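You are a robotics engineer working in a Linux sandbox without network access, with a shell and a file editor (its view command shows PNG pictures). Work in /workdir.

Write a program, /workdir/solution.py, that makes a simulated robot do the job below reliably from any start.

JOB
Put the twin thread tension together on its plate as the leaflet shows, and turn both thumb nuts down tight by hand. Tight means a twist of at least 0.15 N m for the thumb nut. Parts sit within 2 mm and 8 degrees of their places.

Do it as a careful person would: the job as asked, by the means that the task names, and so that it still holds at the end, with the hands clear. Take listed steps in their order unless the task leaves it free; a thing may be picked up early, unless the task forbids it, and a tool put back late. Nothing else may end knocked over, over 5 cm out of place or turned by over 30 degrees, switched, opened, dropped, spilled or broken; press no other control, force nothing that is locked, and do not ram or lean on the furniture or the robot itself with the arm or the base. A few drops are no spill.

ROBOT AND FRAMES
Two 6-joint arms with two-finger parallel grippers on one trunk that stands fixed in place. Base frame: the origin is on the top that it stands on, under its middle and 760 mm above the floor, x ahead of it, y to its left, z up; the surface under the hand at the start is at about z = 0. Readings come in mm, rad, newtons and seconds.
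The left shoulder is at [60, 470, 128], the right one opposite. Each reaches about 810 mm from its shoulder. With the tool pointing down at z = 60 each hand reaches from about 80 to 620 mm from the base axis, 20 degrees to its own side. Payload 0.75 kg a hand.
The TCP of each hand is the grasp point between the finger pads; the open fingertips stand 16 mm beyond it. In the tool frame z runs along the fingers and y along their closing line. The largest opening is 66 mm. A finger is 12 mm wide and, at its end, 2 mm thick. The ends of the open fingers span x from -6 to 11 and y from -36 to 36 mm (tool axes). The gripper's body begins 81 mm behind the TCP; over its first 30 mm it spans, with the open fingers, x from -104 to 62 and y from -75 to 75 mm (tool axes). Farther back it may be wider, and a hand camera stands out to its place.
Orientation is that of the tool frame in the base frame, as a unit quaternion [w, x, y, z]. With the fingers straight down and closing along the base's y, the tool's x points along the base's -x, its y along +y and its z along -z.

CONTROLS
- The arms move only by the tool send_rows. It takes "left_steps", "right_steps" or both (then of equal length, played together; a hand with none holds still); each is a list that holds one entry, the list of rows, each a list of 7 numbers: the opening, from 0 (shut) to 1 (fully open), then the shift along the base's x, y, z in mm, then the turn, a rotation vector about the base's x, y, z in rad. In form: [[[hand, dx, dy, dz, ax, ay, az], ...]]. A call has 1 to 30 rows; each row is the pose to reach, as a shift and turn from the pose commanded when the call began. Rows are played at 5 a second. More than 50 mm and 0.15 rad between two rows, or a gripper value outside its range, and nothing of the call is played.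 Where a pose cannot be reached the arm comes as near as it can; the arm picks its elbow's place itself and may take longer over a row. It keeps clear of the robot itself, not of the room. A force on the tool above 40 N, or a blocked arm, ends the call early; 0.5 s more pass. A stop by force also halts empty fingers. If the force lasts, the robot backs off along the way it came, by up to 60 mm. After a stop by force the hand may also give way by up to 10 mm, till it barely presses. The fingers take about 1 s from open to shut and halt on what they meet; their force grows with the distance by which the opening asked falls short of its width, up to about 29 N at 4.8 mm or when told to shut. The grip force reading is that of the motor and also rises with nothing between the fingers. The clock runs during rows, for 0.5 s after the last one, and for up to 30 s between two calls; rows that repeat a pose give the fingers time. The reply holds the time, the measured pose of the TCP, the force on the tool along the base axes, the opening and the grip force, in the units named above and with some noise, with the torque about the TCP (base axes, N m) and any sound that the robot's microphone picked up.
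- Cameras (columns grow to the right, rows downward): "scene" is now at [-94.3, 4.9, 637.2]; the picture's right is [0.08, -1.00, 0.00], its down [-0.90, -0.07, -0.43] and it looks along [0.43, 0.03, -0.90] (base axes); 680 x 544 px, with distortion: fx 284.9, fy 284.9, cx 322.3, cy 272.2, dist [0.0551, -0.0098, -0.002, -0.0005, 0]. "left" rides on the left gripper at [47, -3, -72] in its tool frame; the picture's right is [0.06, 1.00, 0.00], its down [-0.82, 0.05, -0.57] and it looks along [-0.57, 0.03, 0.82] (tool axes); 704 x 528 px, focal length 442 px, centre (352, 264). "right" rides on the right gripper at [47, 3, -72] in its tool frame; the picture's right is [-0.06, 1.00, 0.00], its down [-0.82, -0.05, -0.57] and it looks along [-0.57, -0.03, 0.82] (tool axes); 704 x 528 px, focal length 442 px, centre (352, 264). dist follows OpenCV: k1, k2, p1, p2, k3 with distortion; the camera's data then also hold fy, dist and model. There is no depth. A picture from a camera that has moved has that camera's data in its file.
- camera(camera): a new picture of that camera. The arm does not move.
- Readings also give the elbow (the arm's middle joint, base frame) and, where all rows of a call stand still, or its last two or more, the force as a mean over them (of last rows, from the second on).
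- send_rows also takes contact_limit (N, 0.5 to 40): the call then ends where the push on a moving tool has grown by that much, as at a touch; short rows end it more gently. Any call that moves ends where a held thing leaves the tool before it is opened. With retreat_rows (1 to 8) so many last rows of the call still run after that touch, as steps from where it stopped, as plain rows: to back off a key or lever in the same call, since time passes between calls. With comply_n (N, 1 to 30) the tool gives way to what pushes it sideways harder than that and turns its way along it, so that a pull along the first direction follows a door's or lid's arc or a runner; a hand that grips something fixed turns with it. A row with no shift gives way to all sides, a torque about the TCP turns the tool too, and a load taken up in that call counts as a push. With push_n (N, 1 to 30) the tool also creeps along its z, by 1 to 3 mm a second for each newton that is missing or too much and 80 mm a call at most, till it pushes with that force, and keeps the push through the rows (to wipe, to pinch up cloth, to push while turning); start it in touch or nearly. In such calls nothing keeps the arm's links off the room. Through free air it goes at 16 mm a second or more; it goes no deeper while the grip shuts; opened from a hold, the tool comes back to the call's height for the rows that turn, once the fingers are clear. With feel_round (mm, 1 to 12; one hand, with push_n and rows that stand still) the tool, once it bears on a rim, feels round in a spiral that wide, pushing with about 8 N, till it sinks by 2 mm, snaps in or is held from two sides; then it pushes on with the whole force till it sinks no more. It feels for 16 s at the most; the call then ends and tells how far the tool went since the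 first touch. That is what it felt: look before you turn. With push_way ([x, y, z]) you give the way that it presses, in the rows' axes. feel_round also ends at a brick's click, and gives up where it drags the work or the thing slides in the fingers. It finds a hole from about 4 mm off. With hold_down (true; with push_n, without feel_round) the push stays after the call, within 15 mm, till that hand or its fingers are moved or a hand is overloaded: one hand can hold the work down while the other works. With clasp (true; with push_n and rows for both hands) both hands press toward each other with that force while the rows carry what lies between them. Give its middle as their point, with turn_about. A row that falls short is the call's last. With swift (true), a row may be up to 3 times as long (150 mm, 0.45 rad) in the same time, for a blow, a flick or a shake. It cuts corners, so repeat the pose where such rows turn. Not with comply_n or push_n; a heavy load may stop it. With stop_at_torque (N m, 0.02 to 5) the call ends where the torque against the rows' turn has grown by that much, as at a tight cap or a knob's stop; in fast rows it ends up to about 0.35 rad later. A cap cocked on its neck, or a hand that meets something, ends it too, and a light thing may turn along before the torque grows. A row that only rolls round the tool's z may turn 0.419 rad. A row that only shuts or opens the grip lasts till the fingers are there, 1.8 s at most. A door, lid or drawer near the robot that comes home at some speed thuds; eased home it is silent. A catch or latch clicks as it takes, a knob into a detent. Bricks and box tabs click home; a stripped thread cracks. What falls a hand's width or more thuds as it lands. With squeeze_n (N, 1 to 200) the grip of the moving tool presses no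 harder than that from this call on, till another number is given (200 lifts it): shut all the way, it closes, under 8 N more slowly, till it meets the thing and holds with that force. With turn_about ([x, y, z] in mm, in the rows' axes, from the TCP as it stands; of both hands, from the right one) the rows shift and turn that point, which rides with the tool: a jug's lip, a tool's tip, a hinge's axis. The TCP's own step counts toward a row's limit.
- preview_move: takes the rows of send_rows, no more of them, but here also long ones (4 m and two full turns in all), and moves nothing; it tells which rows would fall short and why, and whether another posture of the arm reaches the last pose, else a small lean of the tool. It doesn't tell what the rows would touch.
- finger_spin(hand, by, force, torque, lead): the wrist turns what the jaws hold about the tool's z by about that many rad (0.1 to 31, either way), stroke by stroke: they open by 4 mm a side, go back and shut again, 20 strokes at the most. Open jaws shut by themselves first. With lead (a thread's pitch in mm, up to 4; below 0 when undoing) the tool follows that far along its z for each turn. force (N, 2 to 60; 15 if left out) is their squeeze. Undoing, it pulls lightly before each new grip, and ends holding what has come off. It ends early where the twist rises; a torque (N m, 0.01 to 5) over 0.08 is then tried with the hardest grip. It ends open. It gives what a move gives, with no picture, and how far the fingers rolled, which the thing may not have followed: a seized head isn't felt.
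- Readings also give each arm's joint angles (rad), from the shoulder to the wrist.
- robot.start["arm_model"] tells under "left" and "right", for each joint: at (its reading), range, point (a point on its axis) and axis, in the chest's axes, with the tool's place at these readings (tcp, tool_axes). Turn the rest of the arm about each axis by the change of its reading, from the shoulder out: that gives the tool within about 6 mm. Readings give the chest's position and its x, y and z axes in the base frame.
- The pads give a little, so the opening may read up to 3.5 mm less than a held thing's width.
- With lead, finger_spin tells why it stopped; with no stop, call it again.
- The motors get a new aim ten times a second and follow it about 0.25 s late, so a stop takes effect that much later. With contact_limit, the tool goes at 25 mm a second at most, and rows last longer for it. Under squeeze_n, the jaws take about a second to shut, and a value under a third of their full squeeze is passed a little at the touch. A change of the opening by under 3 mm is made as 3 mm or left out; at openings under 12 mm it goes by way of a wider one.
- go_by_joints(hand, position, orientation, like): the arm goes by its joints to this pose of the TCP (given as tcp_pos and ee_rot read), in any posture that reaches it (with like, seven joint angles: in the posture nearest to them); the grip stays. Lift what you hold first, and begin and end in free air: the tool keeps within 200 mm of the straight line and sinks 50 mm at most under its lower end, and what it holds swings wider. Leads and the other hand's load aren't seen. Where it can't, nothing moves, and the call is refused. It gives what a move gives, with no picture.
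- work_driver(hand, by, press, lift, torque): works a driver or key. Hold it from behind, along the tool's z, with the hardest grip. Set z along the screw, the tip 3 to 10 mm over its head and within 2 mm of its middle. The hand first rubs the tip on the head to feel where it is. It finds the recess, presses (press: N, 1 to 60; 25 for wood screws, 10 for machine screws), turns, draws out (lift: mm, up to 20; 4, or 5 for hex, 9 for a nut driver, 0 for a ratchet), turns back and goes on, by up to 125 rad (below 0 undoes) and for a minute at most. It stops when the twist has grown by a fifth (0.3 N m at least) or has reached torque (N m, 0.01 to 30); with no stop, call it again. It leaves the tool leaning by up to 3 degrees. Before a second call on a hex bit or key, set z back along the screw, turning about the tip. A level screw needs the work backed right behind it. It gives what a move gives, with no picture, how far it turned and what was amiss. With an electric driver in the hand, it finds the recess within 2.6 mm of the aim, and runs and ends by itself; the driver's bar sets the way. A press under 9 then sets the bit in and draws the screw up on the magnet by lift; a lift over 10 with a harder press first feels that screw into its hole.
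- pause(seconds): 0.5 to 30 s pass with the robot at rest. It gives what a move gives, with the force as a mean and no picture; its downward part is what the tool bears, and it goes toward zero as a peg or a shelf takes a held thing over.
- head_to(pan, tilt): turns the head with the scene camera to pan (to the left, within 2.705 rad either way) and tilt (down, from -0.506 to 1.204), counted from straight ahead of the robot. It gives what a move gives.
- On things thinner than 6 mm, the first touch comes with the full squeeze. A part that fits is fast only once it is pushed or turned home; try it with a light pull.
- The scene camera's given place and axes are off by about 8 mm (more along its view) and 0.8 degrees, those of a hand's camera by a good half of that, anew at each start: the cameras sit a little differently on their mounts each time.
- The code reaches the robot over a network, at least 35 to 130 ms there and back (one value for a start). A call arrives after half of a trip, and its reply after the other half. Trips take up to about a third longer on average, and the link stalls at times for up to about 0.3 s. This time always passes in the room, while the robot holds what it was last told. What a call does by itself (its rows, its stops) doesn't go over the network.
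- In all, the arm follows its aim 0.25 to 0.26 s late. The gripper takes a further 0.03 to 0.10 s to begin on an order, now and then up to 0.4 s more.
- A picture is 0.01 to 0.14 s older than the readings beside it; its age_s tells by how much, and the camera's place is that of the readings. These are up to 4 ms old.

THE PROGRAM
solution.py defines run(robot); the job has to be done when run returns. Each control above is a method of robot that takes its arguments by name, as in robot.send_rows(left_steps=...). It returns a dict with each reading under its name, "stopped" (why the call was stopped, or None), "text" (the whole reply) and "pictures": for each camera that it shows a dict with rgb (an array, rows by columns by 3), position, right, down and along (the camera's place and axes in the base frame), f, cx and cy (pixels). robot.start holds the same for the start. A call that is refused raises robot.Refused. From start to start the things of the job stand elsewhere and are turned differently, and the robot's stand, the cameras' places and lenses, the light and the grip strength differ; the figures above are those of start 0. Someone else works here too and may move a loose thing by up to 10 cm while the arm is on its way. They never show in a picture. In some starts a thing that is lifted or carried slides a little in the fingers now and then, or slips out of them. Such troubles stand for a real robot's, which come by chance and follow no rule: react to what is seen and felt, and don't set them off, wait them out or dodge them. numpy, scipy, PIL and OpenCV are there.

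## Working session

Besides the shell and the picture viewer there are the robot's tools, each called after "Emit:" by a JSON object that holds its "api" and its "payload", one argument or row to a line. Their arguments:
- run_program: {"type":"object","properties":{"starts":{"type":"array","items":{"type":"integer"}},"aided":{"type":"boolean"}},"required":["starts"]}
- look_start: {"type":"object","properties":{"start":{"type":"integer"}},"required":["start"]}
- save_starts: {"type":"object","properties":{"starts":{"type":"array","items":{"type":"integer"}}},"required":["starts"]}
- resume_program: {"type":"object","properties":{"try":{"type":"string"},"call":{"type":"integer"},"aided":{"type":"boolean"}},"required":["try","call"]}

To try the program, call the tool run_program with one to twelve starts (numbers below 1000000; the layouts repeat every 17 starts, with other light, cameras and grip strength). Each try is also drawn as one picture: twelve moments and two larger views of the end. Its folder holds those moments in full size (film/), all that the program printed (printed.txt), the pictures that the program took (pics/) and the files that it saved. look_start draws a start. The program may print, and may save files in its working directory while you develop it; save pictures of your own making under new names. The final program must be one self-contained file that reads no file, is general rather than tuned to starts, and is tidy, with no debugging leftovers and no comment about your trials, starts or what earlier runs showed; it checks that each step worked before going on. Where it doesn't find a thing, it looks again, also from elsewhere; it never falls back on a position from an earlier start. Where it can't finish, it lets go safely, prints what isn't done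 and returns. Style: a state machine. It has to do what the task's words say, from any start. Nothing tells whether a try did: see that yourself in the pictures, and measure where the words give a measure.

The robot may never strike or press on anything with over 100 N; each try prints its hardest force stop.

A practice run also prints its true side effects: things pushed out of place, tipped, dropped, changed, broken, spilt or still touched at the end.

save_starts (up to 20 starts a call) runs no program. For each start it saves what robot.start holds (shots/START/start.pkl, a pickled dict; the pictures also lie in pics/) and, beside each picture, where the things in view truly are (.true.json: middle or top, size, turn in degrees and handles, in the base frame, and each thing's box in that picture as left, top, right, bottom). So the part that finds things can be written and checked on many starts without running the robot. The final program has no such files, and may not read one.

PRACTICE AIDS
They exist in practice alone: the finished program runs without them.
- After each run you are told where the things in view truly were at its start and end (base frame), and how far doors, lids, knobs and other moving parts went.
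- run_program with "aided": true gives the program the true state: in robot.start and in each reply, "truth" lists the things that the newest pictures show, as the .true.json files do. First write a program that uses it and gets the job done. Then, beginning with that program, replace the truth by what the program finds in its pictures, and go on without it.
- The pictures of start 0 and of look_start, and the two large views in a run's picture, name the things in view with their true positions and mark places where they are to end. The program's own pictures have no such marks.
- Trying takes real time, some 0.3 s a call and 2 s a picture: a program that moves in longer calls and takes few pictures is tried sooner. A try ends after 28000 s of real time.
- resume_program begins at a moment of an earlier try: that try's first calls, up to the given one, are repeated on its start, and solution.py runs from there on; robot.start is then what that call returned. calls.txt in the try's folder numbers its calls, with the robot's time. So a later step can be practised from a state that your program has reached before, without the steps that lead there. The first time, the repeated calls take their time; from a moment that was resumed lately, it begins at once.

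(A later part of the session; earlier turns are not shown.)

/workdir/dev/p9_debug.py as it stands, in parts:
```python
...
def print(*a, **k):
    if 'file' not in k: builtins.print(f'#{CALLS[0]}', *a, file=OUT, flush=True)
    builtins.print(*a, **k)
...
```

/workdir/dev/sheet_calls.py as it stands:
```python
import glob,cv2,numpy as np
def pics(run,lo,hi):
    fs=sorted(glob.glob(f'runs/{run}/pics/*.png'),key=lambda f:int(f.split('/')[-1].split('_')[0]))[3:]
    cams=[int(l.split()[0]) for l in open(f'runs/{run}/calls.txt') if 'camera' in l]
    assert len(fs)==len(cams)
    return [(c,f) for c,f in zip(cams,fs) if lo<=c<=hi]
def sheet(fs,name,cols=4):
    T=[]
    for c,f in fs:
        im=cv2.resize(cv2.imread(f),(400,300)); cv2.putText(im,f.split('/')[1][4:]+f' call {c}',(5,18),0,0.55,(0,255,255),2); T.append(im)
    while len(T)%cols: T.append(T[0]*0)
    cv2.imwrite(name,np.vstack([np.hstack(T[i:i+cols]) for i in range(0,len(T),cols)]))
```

Emit:
{"api": "run_program", "payload": {
  "starts": [154,155,156,157,158,159,160,162,163,164,165,166]
}}

```text
start 154: the program ran to its end; ended at 1058 s after 577 calls; force stops 0; side effects: none; picture: runs/047_start154/film.png
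truly, at the start (base frame, mm): felt pad middle [82.0, 133.0, 24.0], turned -119.0 degrees; tension disc middle [117.0, 194.0, 24.0], turned -119.0 degrees; tension disc middle [144.0, 99.0, 24.0], turned -119.0 degrees; tension spring middle [178.0, 160.0, 33.0], turned -119.0 degrees; felt pad middle [193.0, -280.0, 24.0], turned -97.0 degrees; tension disc middle [132.0, -202.0, 24.0], turned -97.0 degrees; tension disc middle [202.0, -211.0, 24.0], turned -97.0 degrees; tension spring middle [124.0, -272.0, 33.0], turned -97.0 degrees; thumb nut middle [154.0, 27.0, 8.0], turned -90.0 degrees; thumb nut middle [286.0, -247.0, 8.0], turned 2.0 degrees; leaflet middle [478.0, 22.0, 133.0], turned -81.0 degrees; peg board middle [130.0, 146.0, 14.0], turned -119.0 degrees; peg board middle [163.0, -241.0, 14.0], turned -97.0 degrees
truly, at the end (base frame, mm): felt pad middle [230.0, 16.0, 48.0], turned -58.0 degrees; tension disc middle [230.0, 16.0, 56.0], turned -42.0 degrees; tension disc middle [230.0, 16.0, 52.0], turned -42.0 degrees; tension spring middle [230.0, 15.0, 69.0], turned -82.0 degrees; felt pad middle [230.0, -56.0, 48.0], turned -135.0 degrees; tension disc middle [229.0, -56.0, 56.0], turned 135.0 degrees; tension disc middle [230.0, -56.0, 52.0], turned -135.0 degrees; tension spring middle [230.0, -56.0, 69.0], turned -180.0 degrees; thumb nut middle [230.0, 16.0, 87.0], turned -110.0 degrees; thumb nut middle [230.0, -56.0, 87.0], turned 155.0 degrees; peg board middle [163.0, -241.0, 14.0], turned -97.0 degrees; peg board middle [131.0, 146.0, 14.0], turned -119.0 degrees; large red heel lift middle [187.0, -680.0, 23.0], turned -90.0 degrees; leaflet middle [399.0, -690.0, 133.0], turned -90.0 degrees; lift board middle [188.0, -770.0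, 10.0], turned -90.0 degrees
Done: the nuts are tight at 0.28 and 0.30 N m.

start 155: the program ran to its end; ended at 1061 s after 561 calls; force stops 0; side effects: none; picture: runs/047_start155/film.png
truly, at the start (base frame, mm): felt pad middle [227.0, 137.0, 24.0], turned -84.0 degrees; tension disc middle [221.0, 207.0, 24.0], turned -84.0 degrees; tension disc middle [297.0, 144.0, 24.0], turned -84.0 degrees; tension spring middle [290.0, 213.0, 33.0], turned -84.0 degrees; felt pad middle [306.0, -341.0, 24.0], turned -99.0 degrees; tension disc middle [249.0, -260.0, 24.0], turned -99.0 degrees; tension disc middle [318.0, -272.0, 24.0], turned -99.0 degrees; tension spring middle [237.0, -329.0, 33.0], turned -99.0 degrees; thumb nut middle [77.0, 86.0, 8.0], turned 87.0 degrees; thumb nut middle [187.0, -410.0, 8.0], turned -47.0 degrees; leaflet middle [497.0, 4.0, 133.0], turned -80.0 degrees; peg board middle [278.0, -300.0, 14.0], turned -99.0 degrees; peg board middle [259.0, 175.0, 14.0], turned -84.0 degrees
truly, at the end (base frame, mm): felt pad middle [280.0, -34.0, 48.0], turned 41.0 degrees; tension disc middle [280.0, -34.0, 56.0], turned 40.0 degrees; tension disc middle [280.0, -34.0, 52.0], turned 6.0 degrees; tension spring middle [280.0, -34.0, 69.0], turned 1.0 degrees; felt pad middle [280.0, -106.0, 48.0], turned 171.0 degrees; tension disc middle [280.0, -106.0, 56.0], turned -134.0 degrees; tension disc middle [280.0, -106.0, 52.0], turned 169.0 degrees; tension spring middle [280.0, -106.0, 69.0], turned -99.0 degrees; thumb nut middle [280.0, -34.0, 87.0], turned 5.0 degrees; thumb nut middle [280.0, -106.0, 87.0], turned -112.0 degrees; peg board middle [277.0, -301.0, 14.0], turned -99.0 degrees; peg board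 middle [259.0, 175.0, 14.0], turned -84.0 degrees; large red heel lift middle [237.0, -730.0, 23.0], turned -90.0 degrees; leaflet middle [449.0, -740.0, 133.0], turned -90.0 degrees
Done: the nuts are tight at 0.27 and 0.27 N m.

start 156: the program ran to its end; ended at 1134 s after 590 calls; force stops 0; side effects: none; picture: runs/047_start156/film.png
truly, at the start (base frame, mm): felt pad middle [216.0, 261.0, 24.0], turned -90.0 degrees; tension disc middle [216.0, 331.0, 24.0], turned -90.0 degrees; tension disc middle [286.0, 260.0, 24.0], turned -90.0 degrees; tension spring middle [286.0, 330.0, 33.0], turned -90.0 degrees; felt pad middle [287.0, -158.0, 24.0], turned -101.0 degrees; tension disc middle [232.0, -75.0, 24.0], turned -101.0 degrees; tension disc middle [301.0, -89.0, 24.0], turned -101.0 degrees; tension spring middle [218.0, -144.0, 33.0], turned -101.0 degrees; thumb nut middle [305.0, 90.0, 8.0], turned -7.0 degrees; thumb nut middle [142.0, -218.0, 8.0], turned 68.0 degrees; leaflet middle [496.0, 93.0, 133.0], turned -96.0 degrees; peg board middle [260.0, -117.0, 14.0], turned -101.0 degrees; peg board middle [251.0, 295.0, 14.0], turned -90.0 degrees
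truly, at the end (base frame, mm): felt pad middle [230.0, 116.0, 48.0], turned -43.0 degrees; tension disc middle [230.0, 116.0, 56.0], turned -82.0 degrees; tension disc middle [229.0, 116.0, 52.0], turned 5.0 degrees; tension spring middle [230.0, 116.0, 69.0], turned 2.0 degrees; felt pad middle [230.0, 44.0, 48.0], turned 170.0 degrees; tension disc middle [230.0, 44.0, 56.0], turned 133.0 degrees; tension disc middle [230.0, 43.0, 52.0], turned 164.0 degrees; tension spring middle [230.0, 44.0, 69.0], turned 178.0 degrees; thumb nut middle [230.0, 116.0, 87.0], turned 108.0 degrees; thumb nut middle [230.0, 44.0, 87.0], turned -34.0 degrees; peg board middle [252.0, 295.0, 14.0], turned -90.0 degrees; large red heel lift middle [187.0, -580.0, 23.0], turned -90.0 degrees; leaflet middle [399.0, -590.0, 133.0], turned -90.0 degrees; peg board middle [261.0, -115.0, 14.0], turned -102.0 degrees; large brown heel lift middle [185.0, -670.0, 23.0], turned -90.0 degrees; lift board middle [188.0, -670.0, 10.0], turned -90.0 degrees
right thumb nut: it is not where it was expected
Done: the nuts are tight at 0.27 and 0.28 N m.

start 157: the program ran to its end; ended at 1132 s after 596 calls; force stops 0; side effects: none; picture: runs/047_start157/film.png
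truly, at the start (base frame, mm): felt pad middle [138.0, 235.0, 24.0], turned -98.0 degrees; tension disc middle [148.0, 304.0, 24.0], turned -98.0 degrees; tension disc middle [207.0, 225.0, 24.0], turned -98.0 degrees; tension spring middle [217.0, 294.0, 33.0], turned -98.0 degrees; felt pad middle [205.0, -195.0, 24.0], turned -129.0 degrees; tension disc middle [195.0, -97.0, 24.0], turned -129.0 degrees; tension disc middle [249.0, -141.0, 24.0], turned -129.0 degrees; tension spring middle [151.0, -152.0, 33.0], turned -129.0 degrees; thumb nut middle [183.0, 79.0, 8.0], turned -88.0 degrees; thumb nut middle [248.0, -397.0, 8.0], turned -97.0 degrees; peg board middle [178.0, 265.0, 14.0], turned -98.0 degrees; peg board middle [200.0, -146.0, 14.0], turned -129.0 degrees; leaflet middle [537.0, -21.0, 133.0], turned -77.0 degrees
truly, at the end (base frame, mm): felt pad middle [280.0, 66.0, 48.0], turned -43.0 degrees; tension disc middle [280.0, 67.0, 56.0], turned -40.0 degrees; tension disc middle [280.0, 66.0, 52.0], turned -40.0 degrees; tension spring middle [280.0, 66.0, 69.0], turned -83.0 degrees; felt pad middle [280.0, -7.0, 48.0], turned -137.0 degrees; tension disc middle [280.0, -6.0, 56.0], turned 133.0 degrees; tension disc middle [280.0, -6.0, 52.0], turned -137.0 degrees; tension spring middle [280.0, -6.0, 69.0], turned 143.0 degrees; thumb nut middle [280.0, 66.0, 87.0], turned 40.0 degrees; thumb nut middle [280.0, -6.0, 87.0], turned -165.0 degrees; peg board middle [177.0, 265.0, 14.0], turned -98.0 degrees; peg board middle [200.0, -146.0, 14.0], turned -128.0 degrees; large red heel lift middle [237.0, -630.0, 23.0], turned -90.0 degrees; leaflet middle [449.0, -640.0, 133.0], turned -90.0 degrees; large brown heel lift middle [235.0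, -720.0, 23.0], turned -90.0 degrees; lift board middle [238.0, -720.0, 10.0], turned -90.0 degrees
Done: the nuts are tight at 0.27 and 0.28 N m.

start 158: the program ran to its end; ended at 1090 s after 575 calls; force stops 0; side effects: none; picture: runs/047_start158/film.png
truly, at the start (base frame, mm): felt pad middle [268.0, 154.0, 24.0], turned -102.0 degrees; tension disc middle [283.0, 222.0, 24.0], turned -102.0 degrees; tension disc middle [336.0, 139.0, 24.0], turned -102.0 degrees; tension spring middle [351.0, 207.0, 33.0], turned -102.0 degrees; felt pad middle [332.0, -276.0, 24.0], turned -80.0 degrees; tension disc middle [250.0, -219.0, 24.0], turned -80.0 degrees; tension disc middle [319.0, -207.0, 24.0], turned -80.0 degrees; tension spring middle [263.0, -288.0, 33.0], turned -80.0 degrees; thumb nut middle [301.0, 305.0, 8.0], turned 85.0 degrees; thumb nut middle [93.0, -340.0, 8.0], turned 176.0 degrees; peg board middle [310.0, 180.0, 14.0], turned -102.0 degrees; leaflet middle [525.0, 36.0, 133.0], turned -94.0 degrees; peg board middle [291.0, -247.0, 14.0], turned -80.0 degrees
truly, at the end (base frame, mm): felt pad middle [280.0, -34.0, 48.0], turned 43.0 degrees; tension disc middle [280.0, -35.0, 56.0], turned -1.0 degrees; tension disc middle [280.0, -34.0, 52.0], turned -10.0 degrees; tension spring middle [280.0, -34.0, 69.0], turned -11.0 degrees; felt pad middle [280.0, -106.0, 48.0], turned -164.0 degrees; tension disc middle [280.0, -106.0, 56.0], turned -135.0 degrees; tension disc middle [279.0, -106.0, 52.0], turned -166.0 degrees; tension spring middle [280.0, -106.0, 69.0], turned -90.0 degrees; thumb nut middle [280.0, -34.0, 87.0], turned 163.0 degrees; thumb nut middle [280.0, -106.0, 87.0], turned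 51.0 degrees; peg board middle [291.0, -247.0, 14.0], turned -80.0 degrees; peg board middle [310.0, 180.0, 14.0], turned -102.0 degrees; large red heel lift middle [237.0, -730.0, 23.0], turned -90.0 degrees; leaflet middle [449.0, -740.0, 133.0], turned -90.0 degrees
Done: the nuts are tight at 0.29 and 0.28 N m.

start 159: the program ran to its end; ended at 1140 s after 606 calls; force stops 0; side effects: none; picture: runs/047_start159/film.png
truly, at the start (base frame, mm): felt pad middle [92.0, 172.0, 24.0], turned -81.0 degrees; tension disc middle [81.0, 241.0, 24.0], turned -81.0 degrees; tension disc middle [162.0, 183.0, 24.0], turned -81.0 degrees; tension spring middle [150.0, 252.0, 33.0], turned -81.0 degrees; felt pad middle [218.0, -216.0, 24.0], turned -81.0 degrees; tension disc middle [138.0, -158.0, 24.0], turned -81.0 degrees; tension disc middle [207.0, -147.0, 24.0], turned -81.0 degrees; tension spring middle [149.0, -227.0, 33.0], turned -81.0 degrees; thumb nut middle [288.0, 151.0, 8.0], turned -94.0 degrees; thumb nut middle [305.0, -343.0, 8.0], turned 73.0 degrees; leaflet middle [451.0, -21.0, 133.0], turned -97.0 degrees; peg board middle [121.0, 212.0, 14.0], turned -81.0 degrees; peg board middle [178.0, -187.0, 14.0], turned -81.0 degrees
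truly, at the end (base frame, mm): felt pad middle [230.0, 66.0, 48.0], turned 47.0 degrees; tension disc middle [230.0, 66.0, 56.0], turned 49.0 degrees; tension disc middle [230.0, 66.0, 52.0], turned -43.0 degrees; tension spring middle [230.0, 66.0, 69.0], turned -2.0 degrees; felt pad middle [230.0, -6.0, 48.0], turned -138.0 degrees; tension disc middle [229.0, -6.0, 56.0], turned 132.0 degrees; tension disc middle [230.0, -7.0, 52.0], turned -139.0 degrees; tension spring middle [230.0, -6.0, 69.0], turned -179.0 degrees; thumb nut middle [230.0, 66.0, 87.0], turned -51.0 degrees; thumb nut middle [230.0, -6.0, 87.0], turned -61.0 degrees; peg board middle [121.0, 212.0, 14.0], turned -81.0 degrees; peg board middle [178.0, -187.0, 14.0], turned -81.0 degrees; large red heel lift middle [187.0, -630.0, 23.0], turned -90.0 degrees; leaflet middle [399.0, -640.0, 133.0], turned -90.0 degrees; large brown heel lift middle [185.0, -720.0, 23.0], turned -90.0 degrees; lift board middle [188.0, -720.0, 10.0], turned -90.0 degrees
Done: the nuts are tight at 0.30 and 0.30 N m.

start 160: the program ran to its end; ended at 1164 s after 579 calls; force stops 0; side effects: none; picture: runs/047_start160/film.png
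truly, at the start (base frame, mm): felt pad middle [155.0, 216.0, 24.0], turned -85.0 degrees; tension disc middle [149.0, 286.0, 24.0], turned -85.0 degrees; tension disc middle [225.0, 222.0, 24.0], turned -85.0 degrees; tension spring middle [219.0, 291.0, 33.0], turned -85.0 degrees; felt pad middle [262.0, -271.0, 24.0], turned -113.0 degrees; tension disc middle [225.0, -179.0, 24.0], turned -113.0 degrees; tension disc middle [289.0, -206.0, 24.0], turned -113.0 degrees; tension spring middle [198.0, -244.0, 33.0], turned -113.0 degrees; thumb nut middle [30.0, 294.0, 8.0], turned 90.0 degrees; thumb nut middle [89.0, -217.0, 8.0], turned -49.0 degrees; leaflet middle [479.0, 141.0, 133.0], turned -84.0 degrees; peg board middle [187.0, 254.0, 14.0], turned -85.0 degrees; peg board middle [243.0, -225.0, 14.0], turned -113.0 degrees
truly, at the end (base frame, mm): felt pad middle [230.0, 66.0, 48.0], turned 40.0 degrees; tension disc middle [230.0, 66.0, 56.0], turned 31.0 degrees; tension disc middle [230.0, 66.0, 52.0], turned -4.0 degrees; tension spring middle [230.0, 65.0, 69.0], turned 13.0 degrees; felt pad middle [230.0, -6.0, 48.0], turned 164.0 degrees; tension disc middle [230.0, -6.0, 56.0], turned 135.0 degrees; tension disc middle [230.0, -6.0, 52.0], turned 159.0 degrees; tension spring middle [230.0, -6.0, 69.0], turned 180.0 degrees; thumb nut middle [230.0, 66.0, 87.0], turned 144.0 degrees; thumb nut middle [230.0, -6.0, 87.0], turned 147.0 degrees; peg board middle [186.0, 254.0, 14.0], turned -85.0 degrees; peg board middle [244.0, -225.0, 14.0], turned -113.0 degrees; large red heel lift middle [187.0, -630.0, 23.0], turned -90.0 degrees; leaflet middle [399.0, -640.0, 133.0], turned -90.0 degrees; leaflet middle [479.0, 141.0, 133.0],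 turned -84.0 degrees; large brown heel lift middle [185.0, -720.0, 23.0], turned -90.0 degrees
right thumb nut: it is not where it was expected
Done: the nuts are tight at 0.28 and 0.27 N m.

start 162: the program ran to its end; ended at 1070 s after 560 calls; force stops 0; side effects: none; picture: runs/047_start162/film.png
truly, at the start (base frame, mm): felt pad middle [199.0, 189.0, 24.0], turned -81.0 degrees; tension disc middle [188.0, 258.0, 24.0], turned -81.0 degrees; tension disc middle [269.0, 201.0, 24.0], turned -81.0 degrees; tension spring middle [257.0, 270.0, 33.0], turned -81.0 degrees; felt pad middle [203.0, -235.0, 24.0], turned -90.0 degrees; tension disc middle [133.0, -165.0, 24.0], turned -90.0 degrees; tension disc middle [203.0, -165.0, 24.0], turned -90.0 degrees; tension spring middle [133.0, -235.0, 33.0], turned -90.0 degrees; thumb nut middle [30.0, 159.0, 8.0], turned 148.0 degrees; thumb nut middle [258.0, -358.0, 8.0], turned 68.0 degrees; leaflet middle [462.0, 31.0, 133.0], turned -84.0 degrees; peg board middle [228.0, 230.0, 14.0], turned -81.0 degrees; peg board middle [168.0, -200.0, 14.0], turned -90.0 degrees
truly, at the end (base frame, mm): felt pad middle [230.0, 16.0, 48.0], turned 47.0 degrees; tension disc middle [230.0, 16.0, 56.0], turned 40.0 degrees; tension disc middle [230.0, 16.0, 52.0], turned 9.0 degrees; tension spring middle [230.0, 16.0, 69.0], turned 12.0 degrees; felt pad middle [230.0, -56.0, 48.0], turned -140.0 degrees; tension disc middle [229.0, -56.0, 56.0], turned 138.0 degrees; tension disc middle [230.0, -56.0, 52.0], turned -133.0 degrees; tension spring middle [230.0, -56.0, 69.0], turned -170.0 degrees; thumb nut middle [230.0, 16.0, 87.0], turned 129.0 degrees; thumb nut middle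 [230.0, -56.0, 87.0], turned -56.0 degrees; peg board middle [229.0, 229.0, 14.0], turned -80.0 degrees; peg board middle [168.0, -200.0, 14.0], turned -90.0 degrees; large red heel lift middle [187.0, -680.0, 23.0], turned -90.0 degrees; leaflet middle [399.0, -690.0, 133.0], turned -90.0 degrees; leaflet middle [462.0, 31.0, 133.0], turned -84.0 degrees; lift board middle [188.0, -770.0, 10.0], turned -90.0 degrees
Done: the nuts are tight at 0.27 and 0.28 N m.

start 163: the program ran to its end; ended at 1128 s after 582 calls; force stops 0; side effects: none; picture: runs/047_start163/film.png
truly, at the start (base frame, mm): felt pad middle [173.0, 158.0, 24.0], turned -93.0 degrees; tension disc middle [176.0, 228.0, 24.0], turned -93.0 degrees; tension disc middle [243.0, 155.0, 24.0], turned -93.0 degrees; tension spring middle [246.0, 225.0, 33.0], turned -93.0 degrees; felt pad middle [288.0, -284.0, 24.0], turned -73.0 degrees; tension disc middle [200.0, -237.0, 24.0], turned -73.0 degrees; tension disc middle [267.0, -217.0, 24.0], turned -73.0 degrees; tension spring middle [221.0, -304.0, 33.0], turned -73.0 degrees; thumb nut middle [322.0, 235.0, 8.0], turned -177.0 degrees; thumb nut middle [195.0, -374.0, 8.0], turned -173.0 degrees; leaflet middle [499.0, -140.0, 133.0], turned -103.0 degrees; peg board middle [244.0, -260.0, 14.0], turned -73.0 degrees; peg board middle [209.0, 191.0, 14.0], turned -93.0 degrees
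truly, at the end (base frame, mm): felt pad middle [280.0, 15.0, 48.0], turned 44.0 degrees; tension disc middle [279.0, 16.0, 56.0], turned 49.0 degrees; tension disc middle [280.0, 16.0, 52.0], turned -42.0 degrees; tension spring middle [280.0, 17.0, 69.0], turned -39.0 degrees; felt pad middle [280.0, -56.0, 48.0], turned -145.0 degrees; tension disc middle [280.0, -56.0, 56.0], turned -134.0 degrees; tension disc middle [280.0, -56.0, 52.0], turned -134.0 degrees; tension spring middle [280.0, -56.0, 69.0], turned -97.0 degrees; thumb nut middle [280.0, 16.0, 87.0], turned -113.0 degrees; thumb nut middle [280.0, -56.0, 87.0], turned 79.0 degrees; peg board middle [244.0, -260.0, 14.0], turned -73.0 degrees; peg board middle [210.0, 191.0, 14.0], turned -93.0 degrees; large red heel lift middle [237.0, -680.0, 23.0], turned -90.0 degrees; leaflet middle [499.0, -140.0, 133.0], turned -103.0 degrees; leaflet middle [449.0, -690.0, 133.0], turned -90.0 degrees; large brown heel lift middle [235.0, -770.0, 23.0], turned -90.0 degrees
right thumb nut: it is not where it was expected
Done: the nuts are tight at 0.27 and 0.28 N m.

start 164: the program ran to its end; ended at 1138 s after 610 calls; force stops 0; side effects: none; picture: runs/047_start164/film.png
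truly, at the start (base frame, mm): felt pad middle [123.0, 106.0, 24.0], turned -114.0 degrees; tension disc middle [152.0, 170.0, 24.0], turned -114.0 degrees; tension disc middle [187.0, 77.0, 24.0], turned -114.0 degrees; tension spring middle [216.0, 141.0, 33.0], turned -114.0 degrees; felt pad middle [225.0, -279.0, 24.0], turned -76.0 degrees; tension disc middle [140.0, -229.0, 24.0], turned -76.0 degrees; tension disc middle [208.0, -212.0, 24.0], turned -76.0 degrees; tension spring middle [157.0, -296.0, 33.0], turned -76.0 degrees; thumb nut middle [147.0, 299.0, 8.0], turned -74.0 degrees; thumb nut middle [310.0, -380.0, 8.0], turned -96.0 degrees; leaflet middle [537.0, -117.0, 133.0], turned -78.0 degrees; peg board middle [169.0, 124.0, 14.0], turned -114.0 degrees; peg board middle [183.0, -254.0, 14.0], turned -76.0 degrees
truly, at the end (base frame, mm): felt pad middle [280.0, -34.0, 48.0], turned -46.0 degrees; tension disc middle [279.0, -34.0, 56.0], turned -38.0 degrees; tension disc middle [280.0, -34.0, 52.0], turned -40.0 degrees; tension spring middle [280.0, -34.0, 69.0], turned -36.0 degrees; felt pad middle [280.0, -106.0, 48.0], turned -141.0 degrees; tension disc middle [280.0, -106.0, 56.0], turned 136.0 degrees; tension disc middle [280.0, -106.0, 52.0], turned -135.0 degrees; tension spring middle [281.0, -106.0, 69.0], turned -99.0 degrees; thumb nut middle [280.0, -34.0, 87.0], turned -36.0 degrees; thumb nut middle [280.0, -106.0, 87.0], turned -135.0 degrees; peg board middle [183.0, -254.0, 14.0], turned -76.0 degrees; peg board middle [169.0, 124.0, 14.0], turned -114.0 degrees; large red heel lift middle [237.0, -730.0, 23.0], turned -90.0 degrees; leaflet middle [537.0, -117.0, 133.0], turned -78.0 degrees; leaflet middle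 [449.0, -740.0, 133.0], turned -90.0 degrees
right thumb nut: it is not where it was expected
Done: the nuts are tight at 0.28 and 0.28 N m.

start 165: the program ran to its end; ended at 1081 s after 577 calls; force stops 0; side effects: none; picture: runs/047_start165/film.png
truly, at the start (base frame, mm): felt pad middle [201.0, 144.0, 24.0], turned -113.0 degrees; tension disc middle [228.0, 208.0, 24.0], turned -113.0 degrees; tension disc middle [265.0, 116.0, 24.0], turned -113.0 degrees; tension spring middle [292.0, 181.0, 33.0], turned -113.0 degrees; felt pad middle [319.0, -286.0, 24.0], turned -90.0 degrees; tension disc middle [250.0, -216.0, 24.0], turned -90.0 degrees; tension disc middle [320.0, -216.0, 24.0], turned -90.0 degrees; tension spring middle [249.0, -286.0, 33.0], turned -90.0 degrees; thumb nut middle [119.0, 259.0, 8.0], turned 92.0 degrees; thumb nut middle [45.0, -283.0, 8.0], turned 160.0 degrees; peg board middle [246.0, 162.0, 14.0], turned -113.0 degrees; leaflet middle [521.0, -35.0, 133.0], turned -102.0 degrees; peg board middle [285.0, -251.0, 14.0], turned -90.0 degrees
truly, at the end (base frame, mm): felt pad middle [280.0, -35.0, 48.0], turned -52.0 degrees; tension disc middle [280.0, -34.0, 56.0], turned -44.0 degrees; tension disc middle [280.0, -34.0, 52.0], turned -44.0 degrees; tension spring middle [280.0, -34.0, 69.0], turned -28.0 degrees; felt pad middle [279.0, -106.0, 48.0], turned 175.0 degrees; tension disc middle [280.0, -106.0, 56.0], turned -138.0 degrees; tension disc middle [280.0, -106.0, 52.0], turned -177.0 degrees; tension spring middle [280.0, -106.0, 69.0], turned -102.0 degrees; thumb nut middle [280.0, -34.0, 87.0], turned 137.0 degrees; thumb nut middle [280.0, -106.0, 87.0], turned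 36.0 degrees; peg board middle [285.0, -251.0, 14.0], turned -90.0 degrees; peg board middle [246.0, 162.0, 14.0], turned -113.0 degrees; large red heel lift middle [237.0, -730.0, 23.0], turned -90.0 degrees; leaflet middle [449.0, -740.0, 133.0], turned -90.0 degrees
Done: the nuts are tight at 0.29 and 0.28 N m.

start 166: the program ran to its end; ended at 1296 s after 682 calls; force stops 0; side effects: none; picture: runs/047_start166/film.png
truly, at the start (base frame, mm): felt pad middle [219.0, 263.0, 24.0], turned -104.0 degrees; tension disc middle [236.0, 331.0, 24.0], turned -104.0 degrees; tension disc middle [287.0, 247.0, 24.0], turned -104.0 degrees; tension spring middle [304.0, 315.0, 33.0], turned -104.0 degrees; felt pad middle [312.0, -207.0, 24.0], turned -105.0 degrees; tension disc middle [263.0, -120.0, 24.0], turned -105.0 degrees; tension disc middle [330.0, -139.0, 24.0], turned -105.0 degrees; tension spring middle [244.0, -188.0, 33.0], turned -105.0 degrees; thumb nut middle [162.0, 123.0, 8.0], turned -88.0 degrees; thumb nut middle [68.0, -247.0, 8.0], turned 87.0 degrees; peg board middle [287.0, -164.0, 14.0], turned -105.0 degrees; peg board middle [261.0, 289.0, 14.0], turned -104.0 degrees; leaflet middle [521.0, 83.0, 133.0], turned -96.0 degrees
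truly, at the end (base frame, mm): felt pad middle [280.0, 66.0, 48.0], turned -47.0 degrees; tension disc middle [280.0, 66.0, 56.0], turned -125.0 degrees; tension disc middle [280.0, 66.0, 52.0], turned -33.0 degrees; tension spring middle [280.0, 66.0, 69.0], turned -3.0 degrees; felt pad middle [279.0, -6.0, 48.0], turned 165.0 degrees; tension disc middle [279.0, -6.0, 56.0], turned 149.0 degrees; tension disc middle [280.0, -6.0, 52.0], turned 164.0 degrees; tension spring middle [280.0, -6.0, 69.0], turned 179.0 degrees; thumb nut middle [280.0, 66.0, 87.0], turned 47.0 degrees; thumb nut middle [280.0, -6.0, 87.0], turned -52.0 degrees; peg board middle [261.0, 289.0, 14.0], turned -104.0 degrees; peg board middle [287.0, -163.0, 14.0], turned -105.0 degrees; large red heel lift middle [237.0, -630.0, 23.0], turned -90.0 degrees; leaflet middle [449.0, -640.0, 133.0], turned -90.0 degrees; large brown heel lift middle [235.0, -720.0, 23.0], turned -90.0 degrees; lift board middle [238.0, -720.0, 10.0], turned -90.0 degrees
right tension disc: the right arm was stopped: stopped in row 5 (right hand): the held thing left the tool; the commanded pose is now the measured one
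left thumb nut: the left arm was stopped: stopped in row 3 (left hand): the held thing left the tool; the commanded pose is now the measured one
right thumb nut: it is not where it was expected
Done: the nuts are tight at 0.26 and 0.30 N m.
```

```bash
cd /workdir; python - <<'E'
import sys,glob,cv2,numpy as np; sys.path.insert(0,'dev')
from sheet_calls import *
rows=[]
for s in (156,160,163,164,166):
    run=f'047_start{s}'; P=pics(run,0,9999)
    sc=[i for i,(c,f) in enumerate(P) if 'scene' in f]
    i0,i1=sc[-2],sc[-1]
    print(s,[(c,f.split('_')[-1][:1]) for c,f in P[i0:i1+1]])
    rows+=[P[i0],P[i1-2],P[i1-1],P[i1]]
sheet(rows,'dev/v1.png')
T=[]
for r in sorted(glob.glob('runs/047_*')):
    P=pics(r[5:],0,9999); im=cv2.resize(cv2.imread(P[-1][1]),(400,300)); cv2.putText(im,r[9:],(5,18),0,0.55,(0,255,255),2); T.append(im)
cv2.imwrite('dev/v2.png',np.vstack([np.hstack(T[i:i+4]) for i in range(0,12,4)]))
E
```

```text
156 [(426, 's'), (429, 'r'), (432, 'r'), (435, 'r'), (442, 's')]
160 [(424, 's'), (427, 'r'), (430, 'r'), (433, 'r'), (440, 's')]
163 [(430, 's'), (433, 'r'), (436, 'r'), (439, 'r'), (446, 's')]
164 [(444, 's'), (447, 'r'), (450, 'r'), (453, 'r'), (460, 's')]
166 [(519, 's'), (522, 'r'), (525, 'r'), (528, 'r'), (535, 's')]
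```

View /workdir/dev/v1.png

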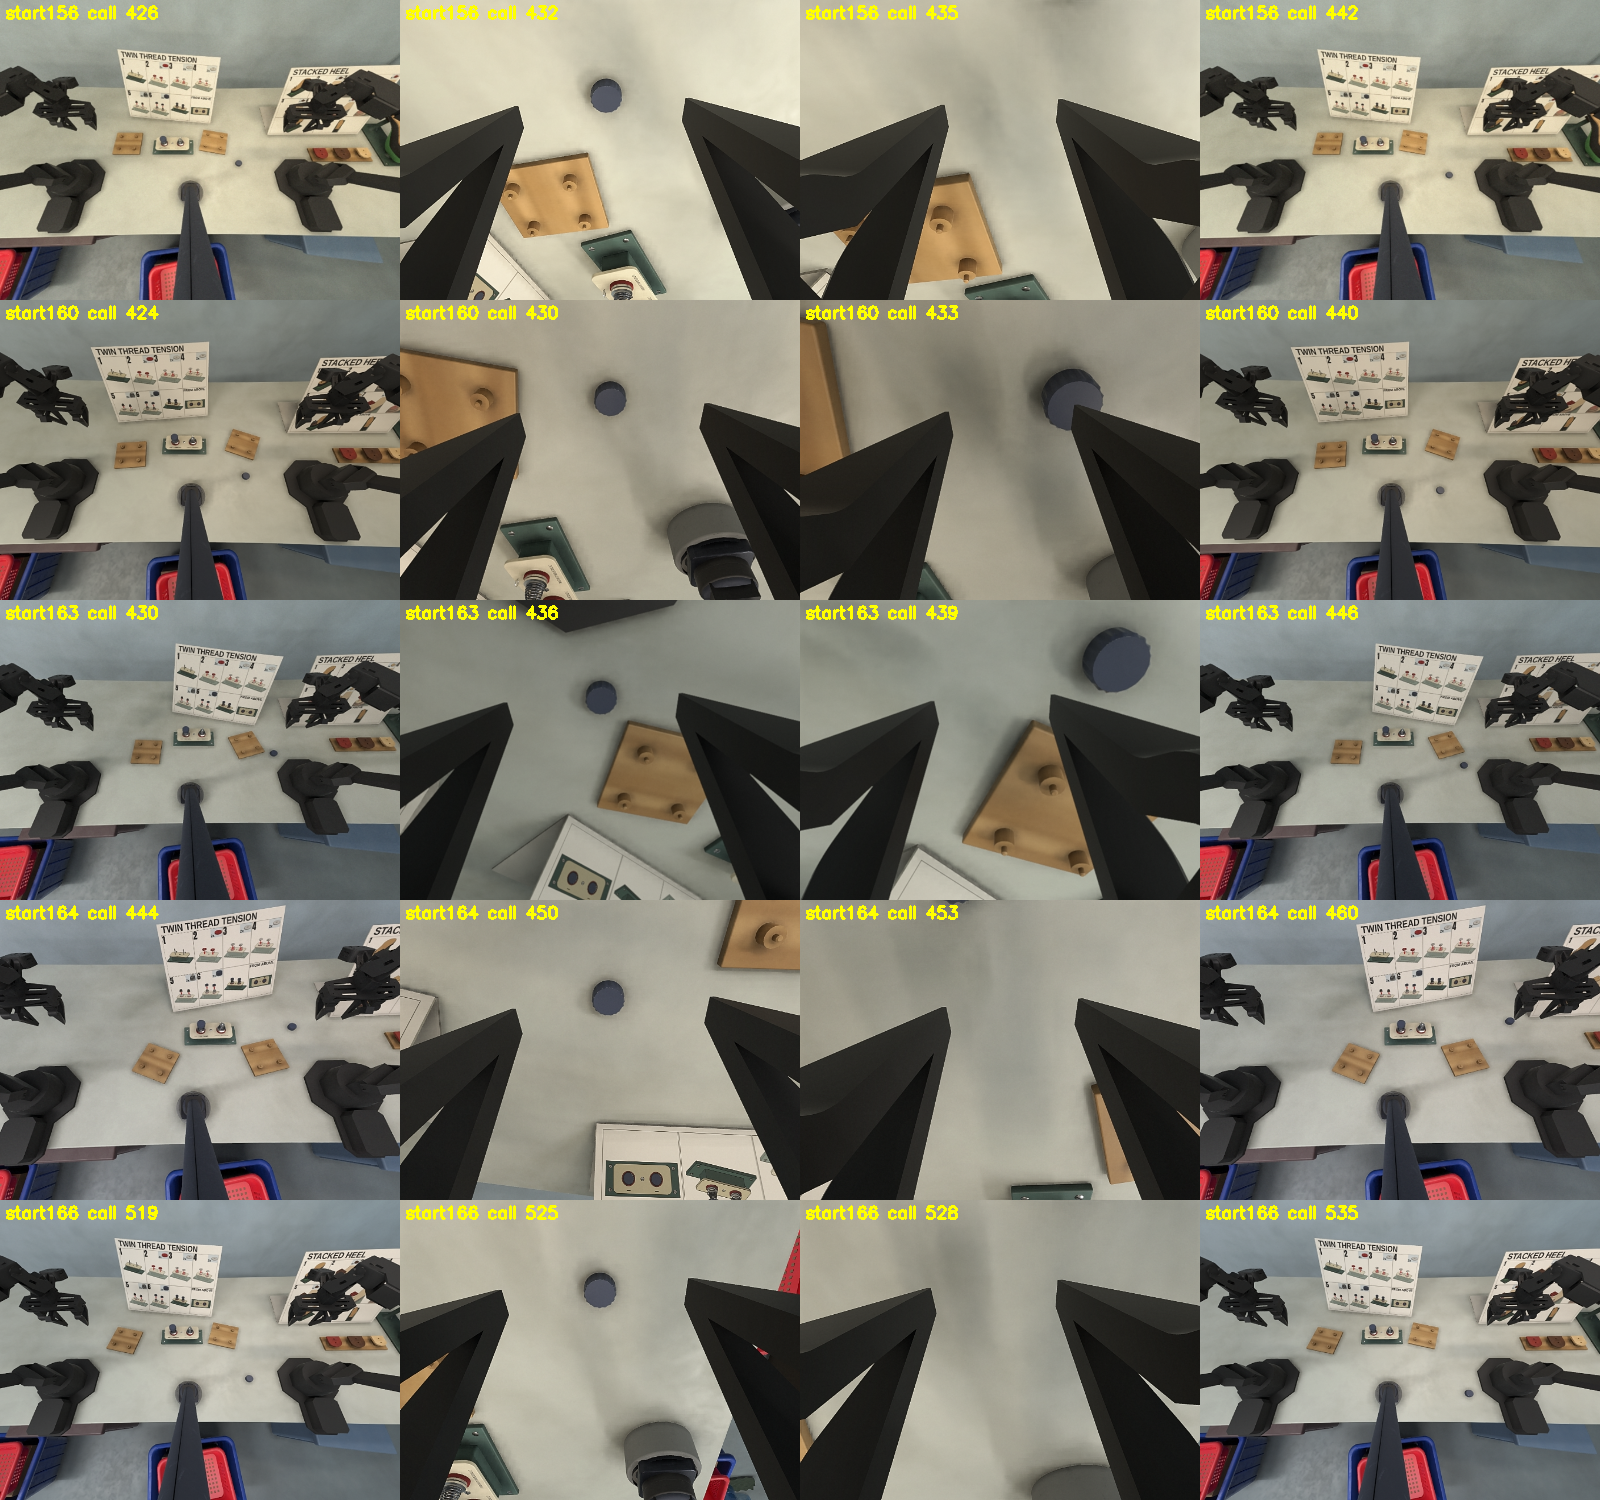

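View /workdir/dev/v2.png

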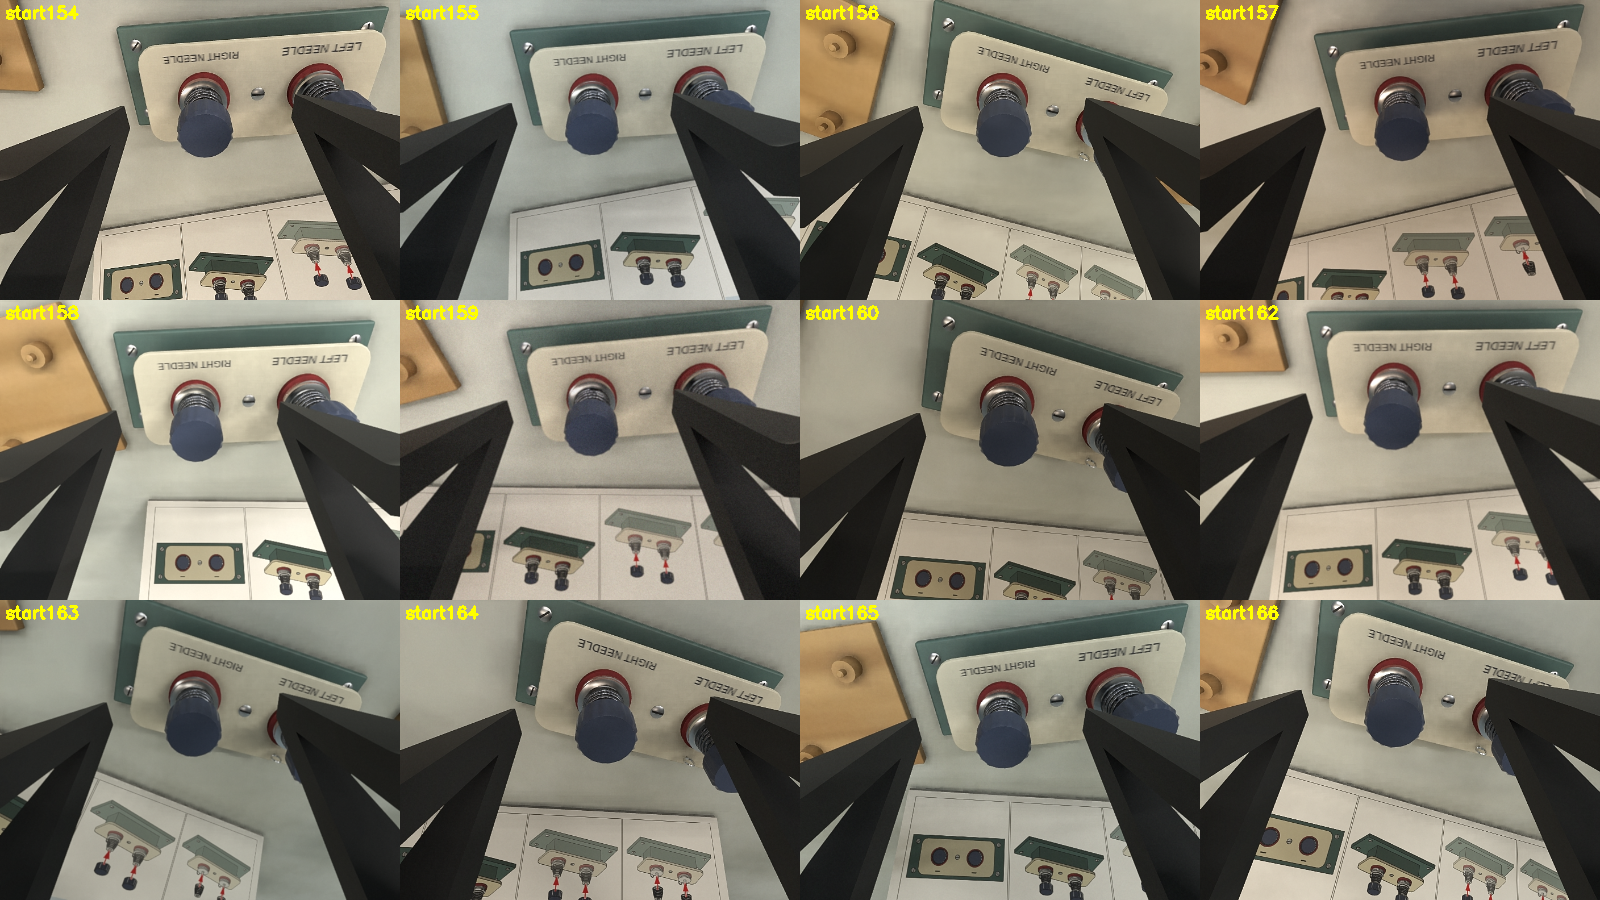

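```bash
cd /workdir; md5sum solution.py runs/047_start166/solution.py; grep -n -i -E "open\(|pickle|truth|trace|imwrite|start [0-9]|TODO" solution.py; grep -c "" solution.py
```

```text
77a48c435a7315c06367a830c2cd0f0e  solution.py
77a48c435a7315c06367a830c2cd0f0e  runs/047_start166/solution.py
1312
```

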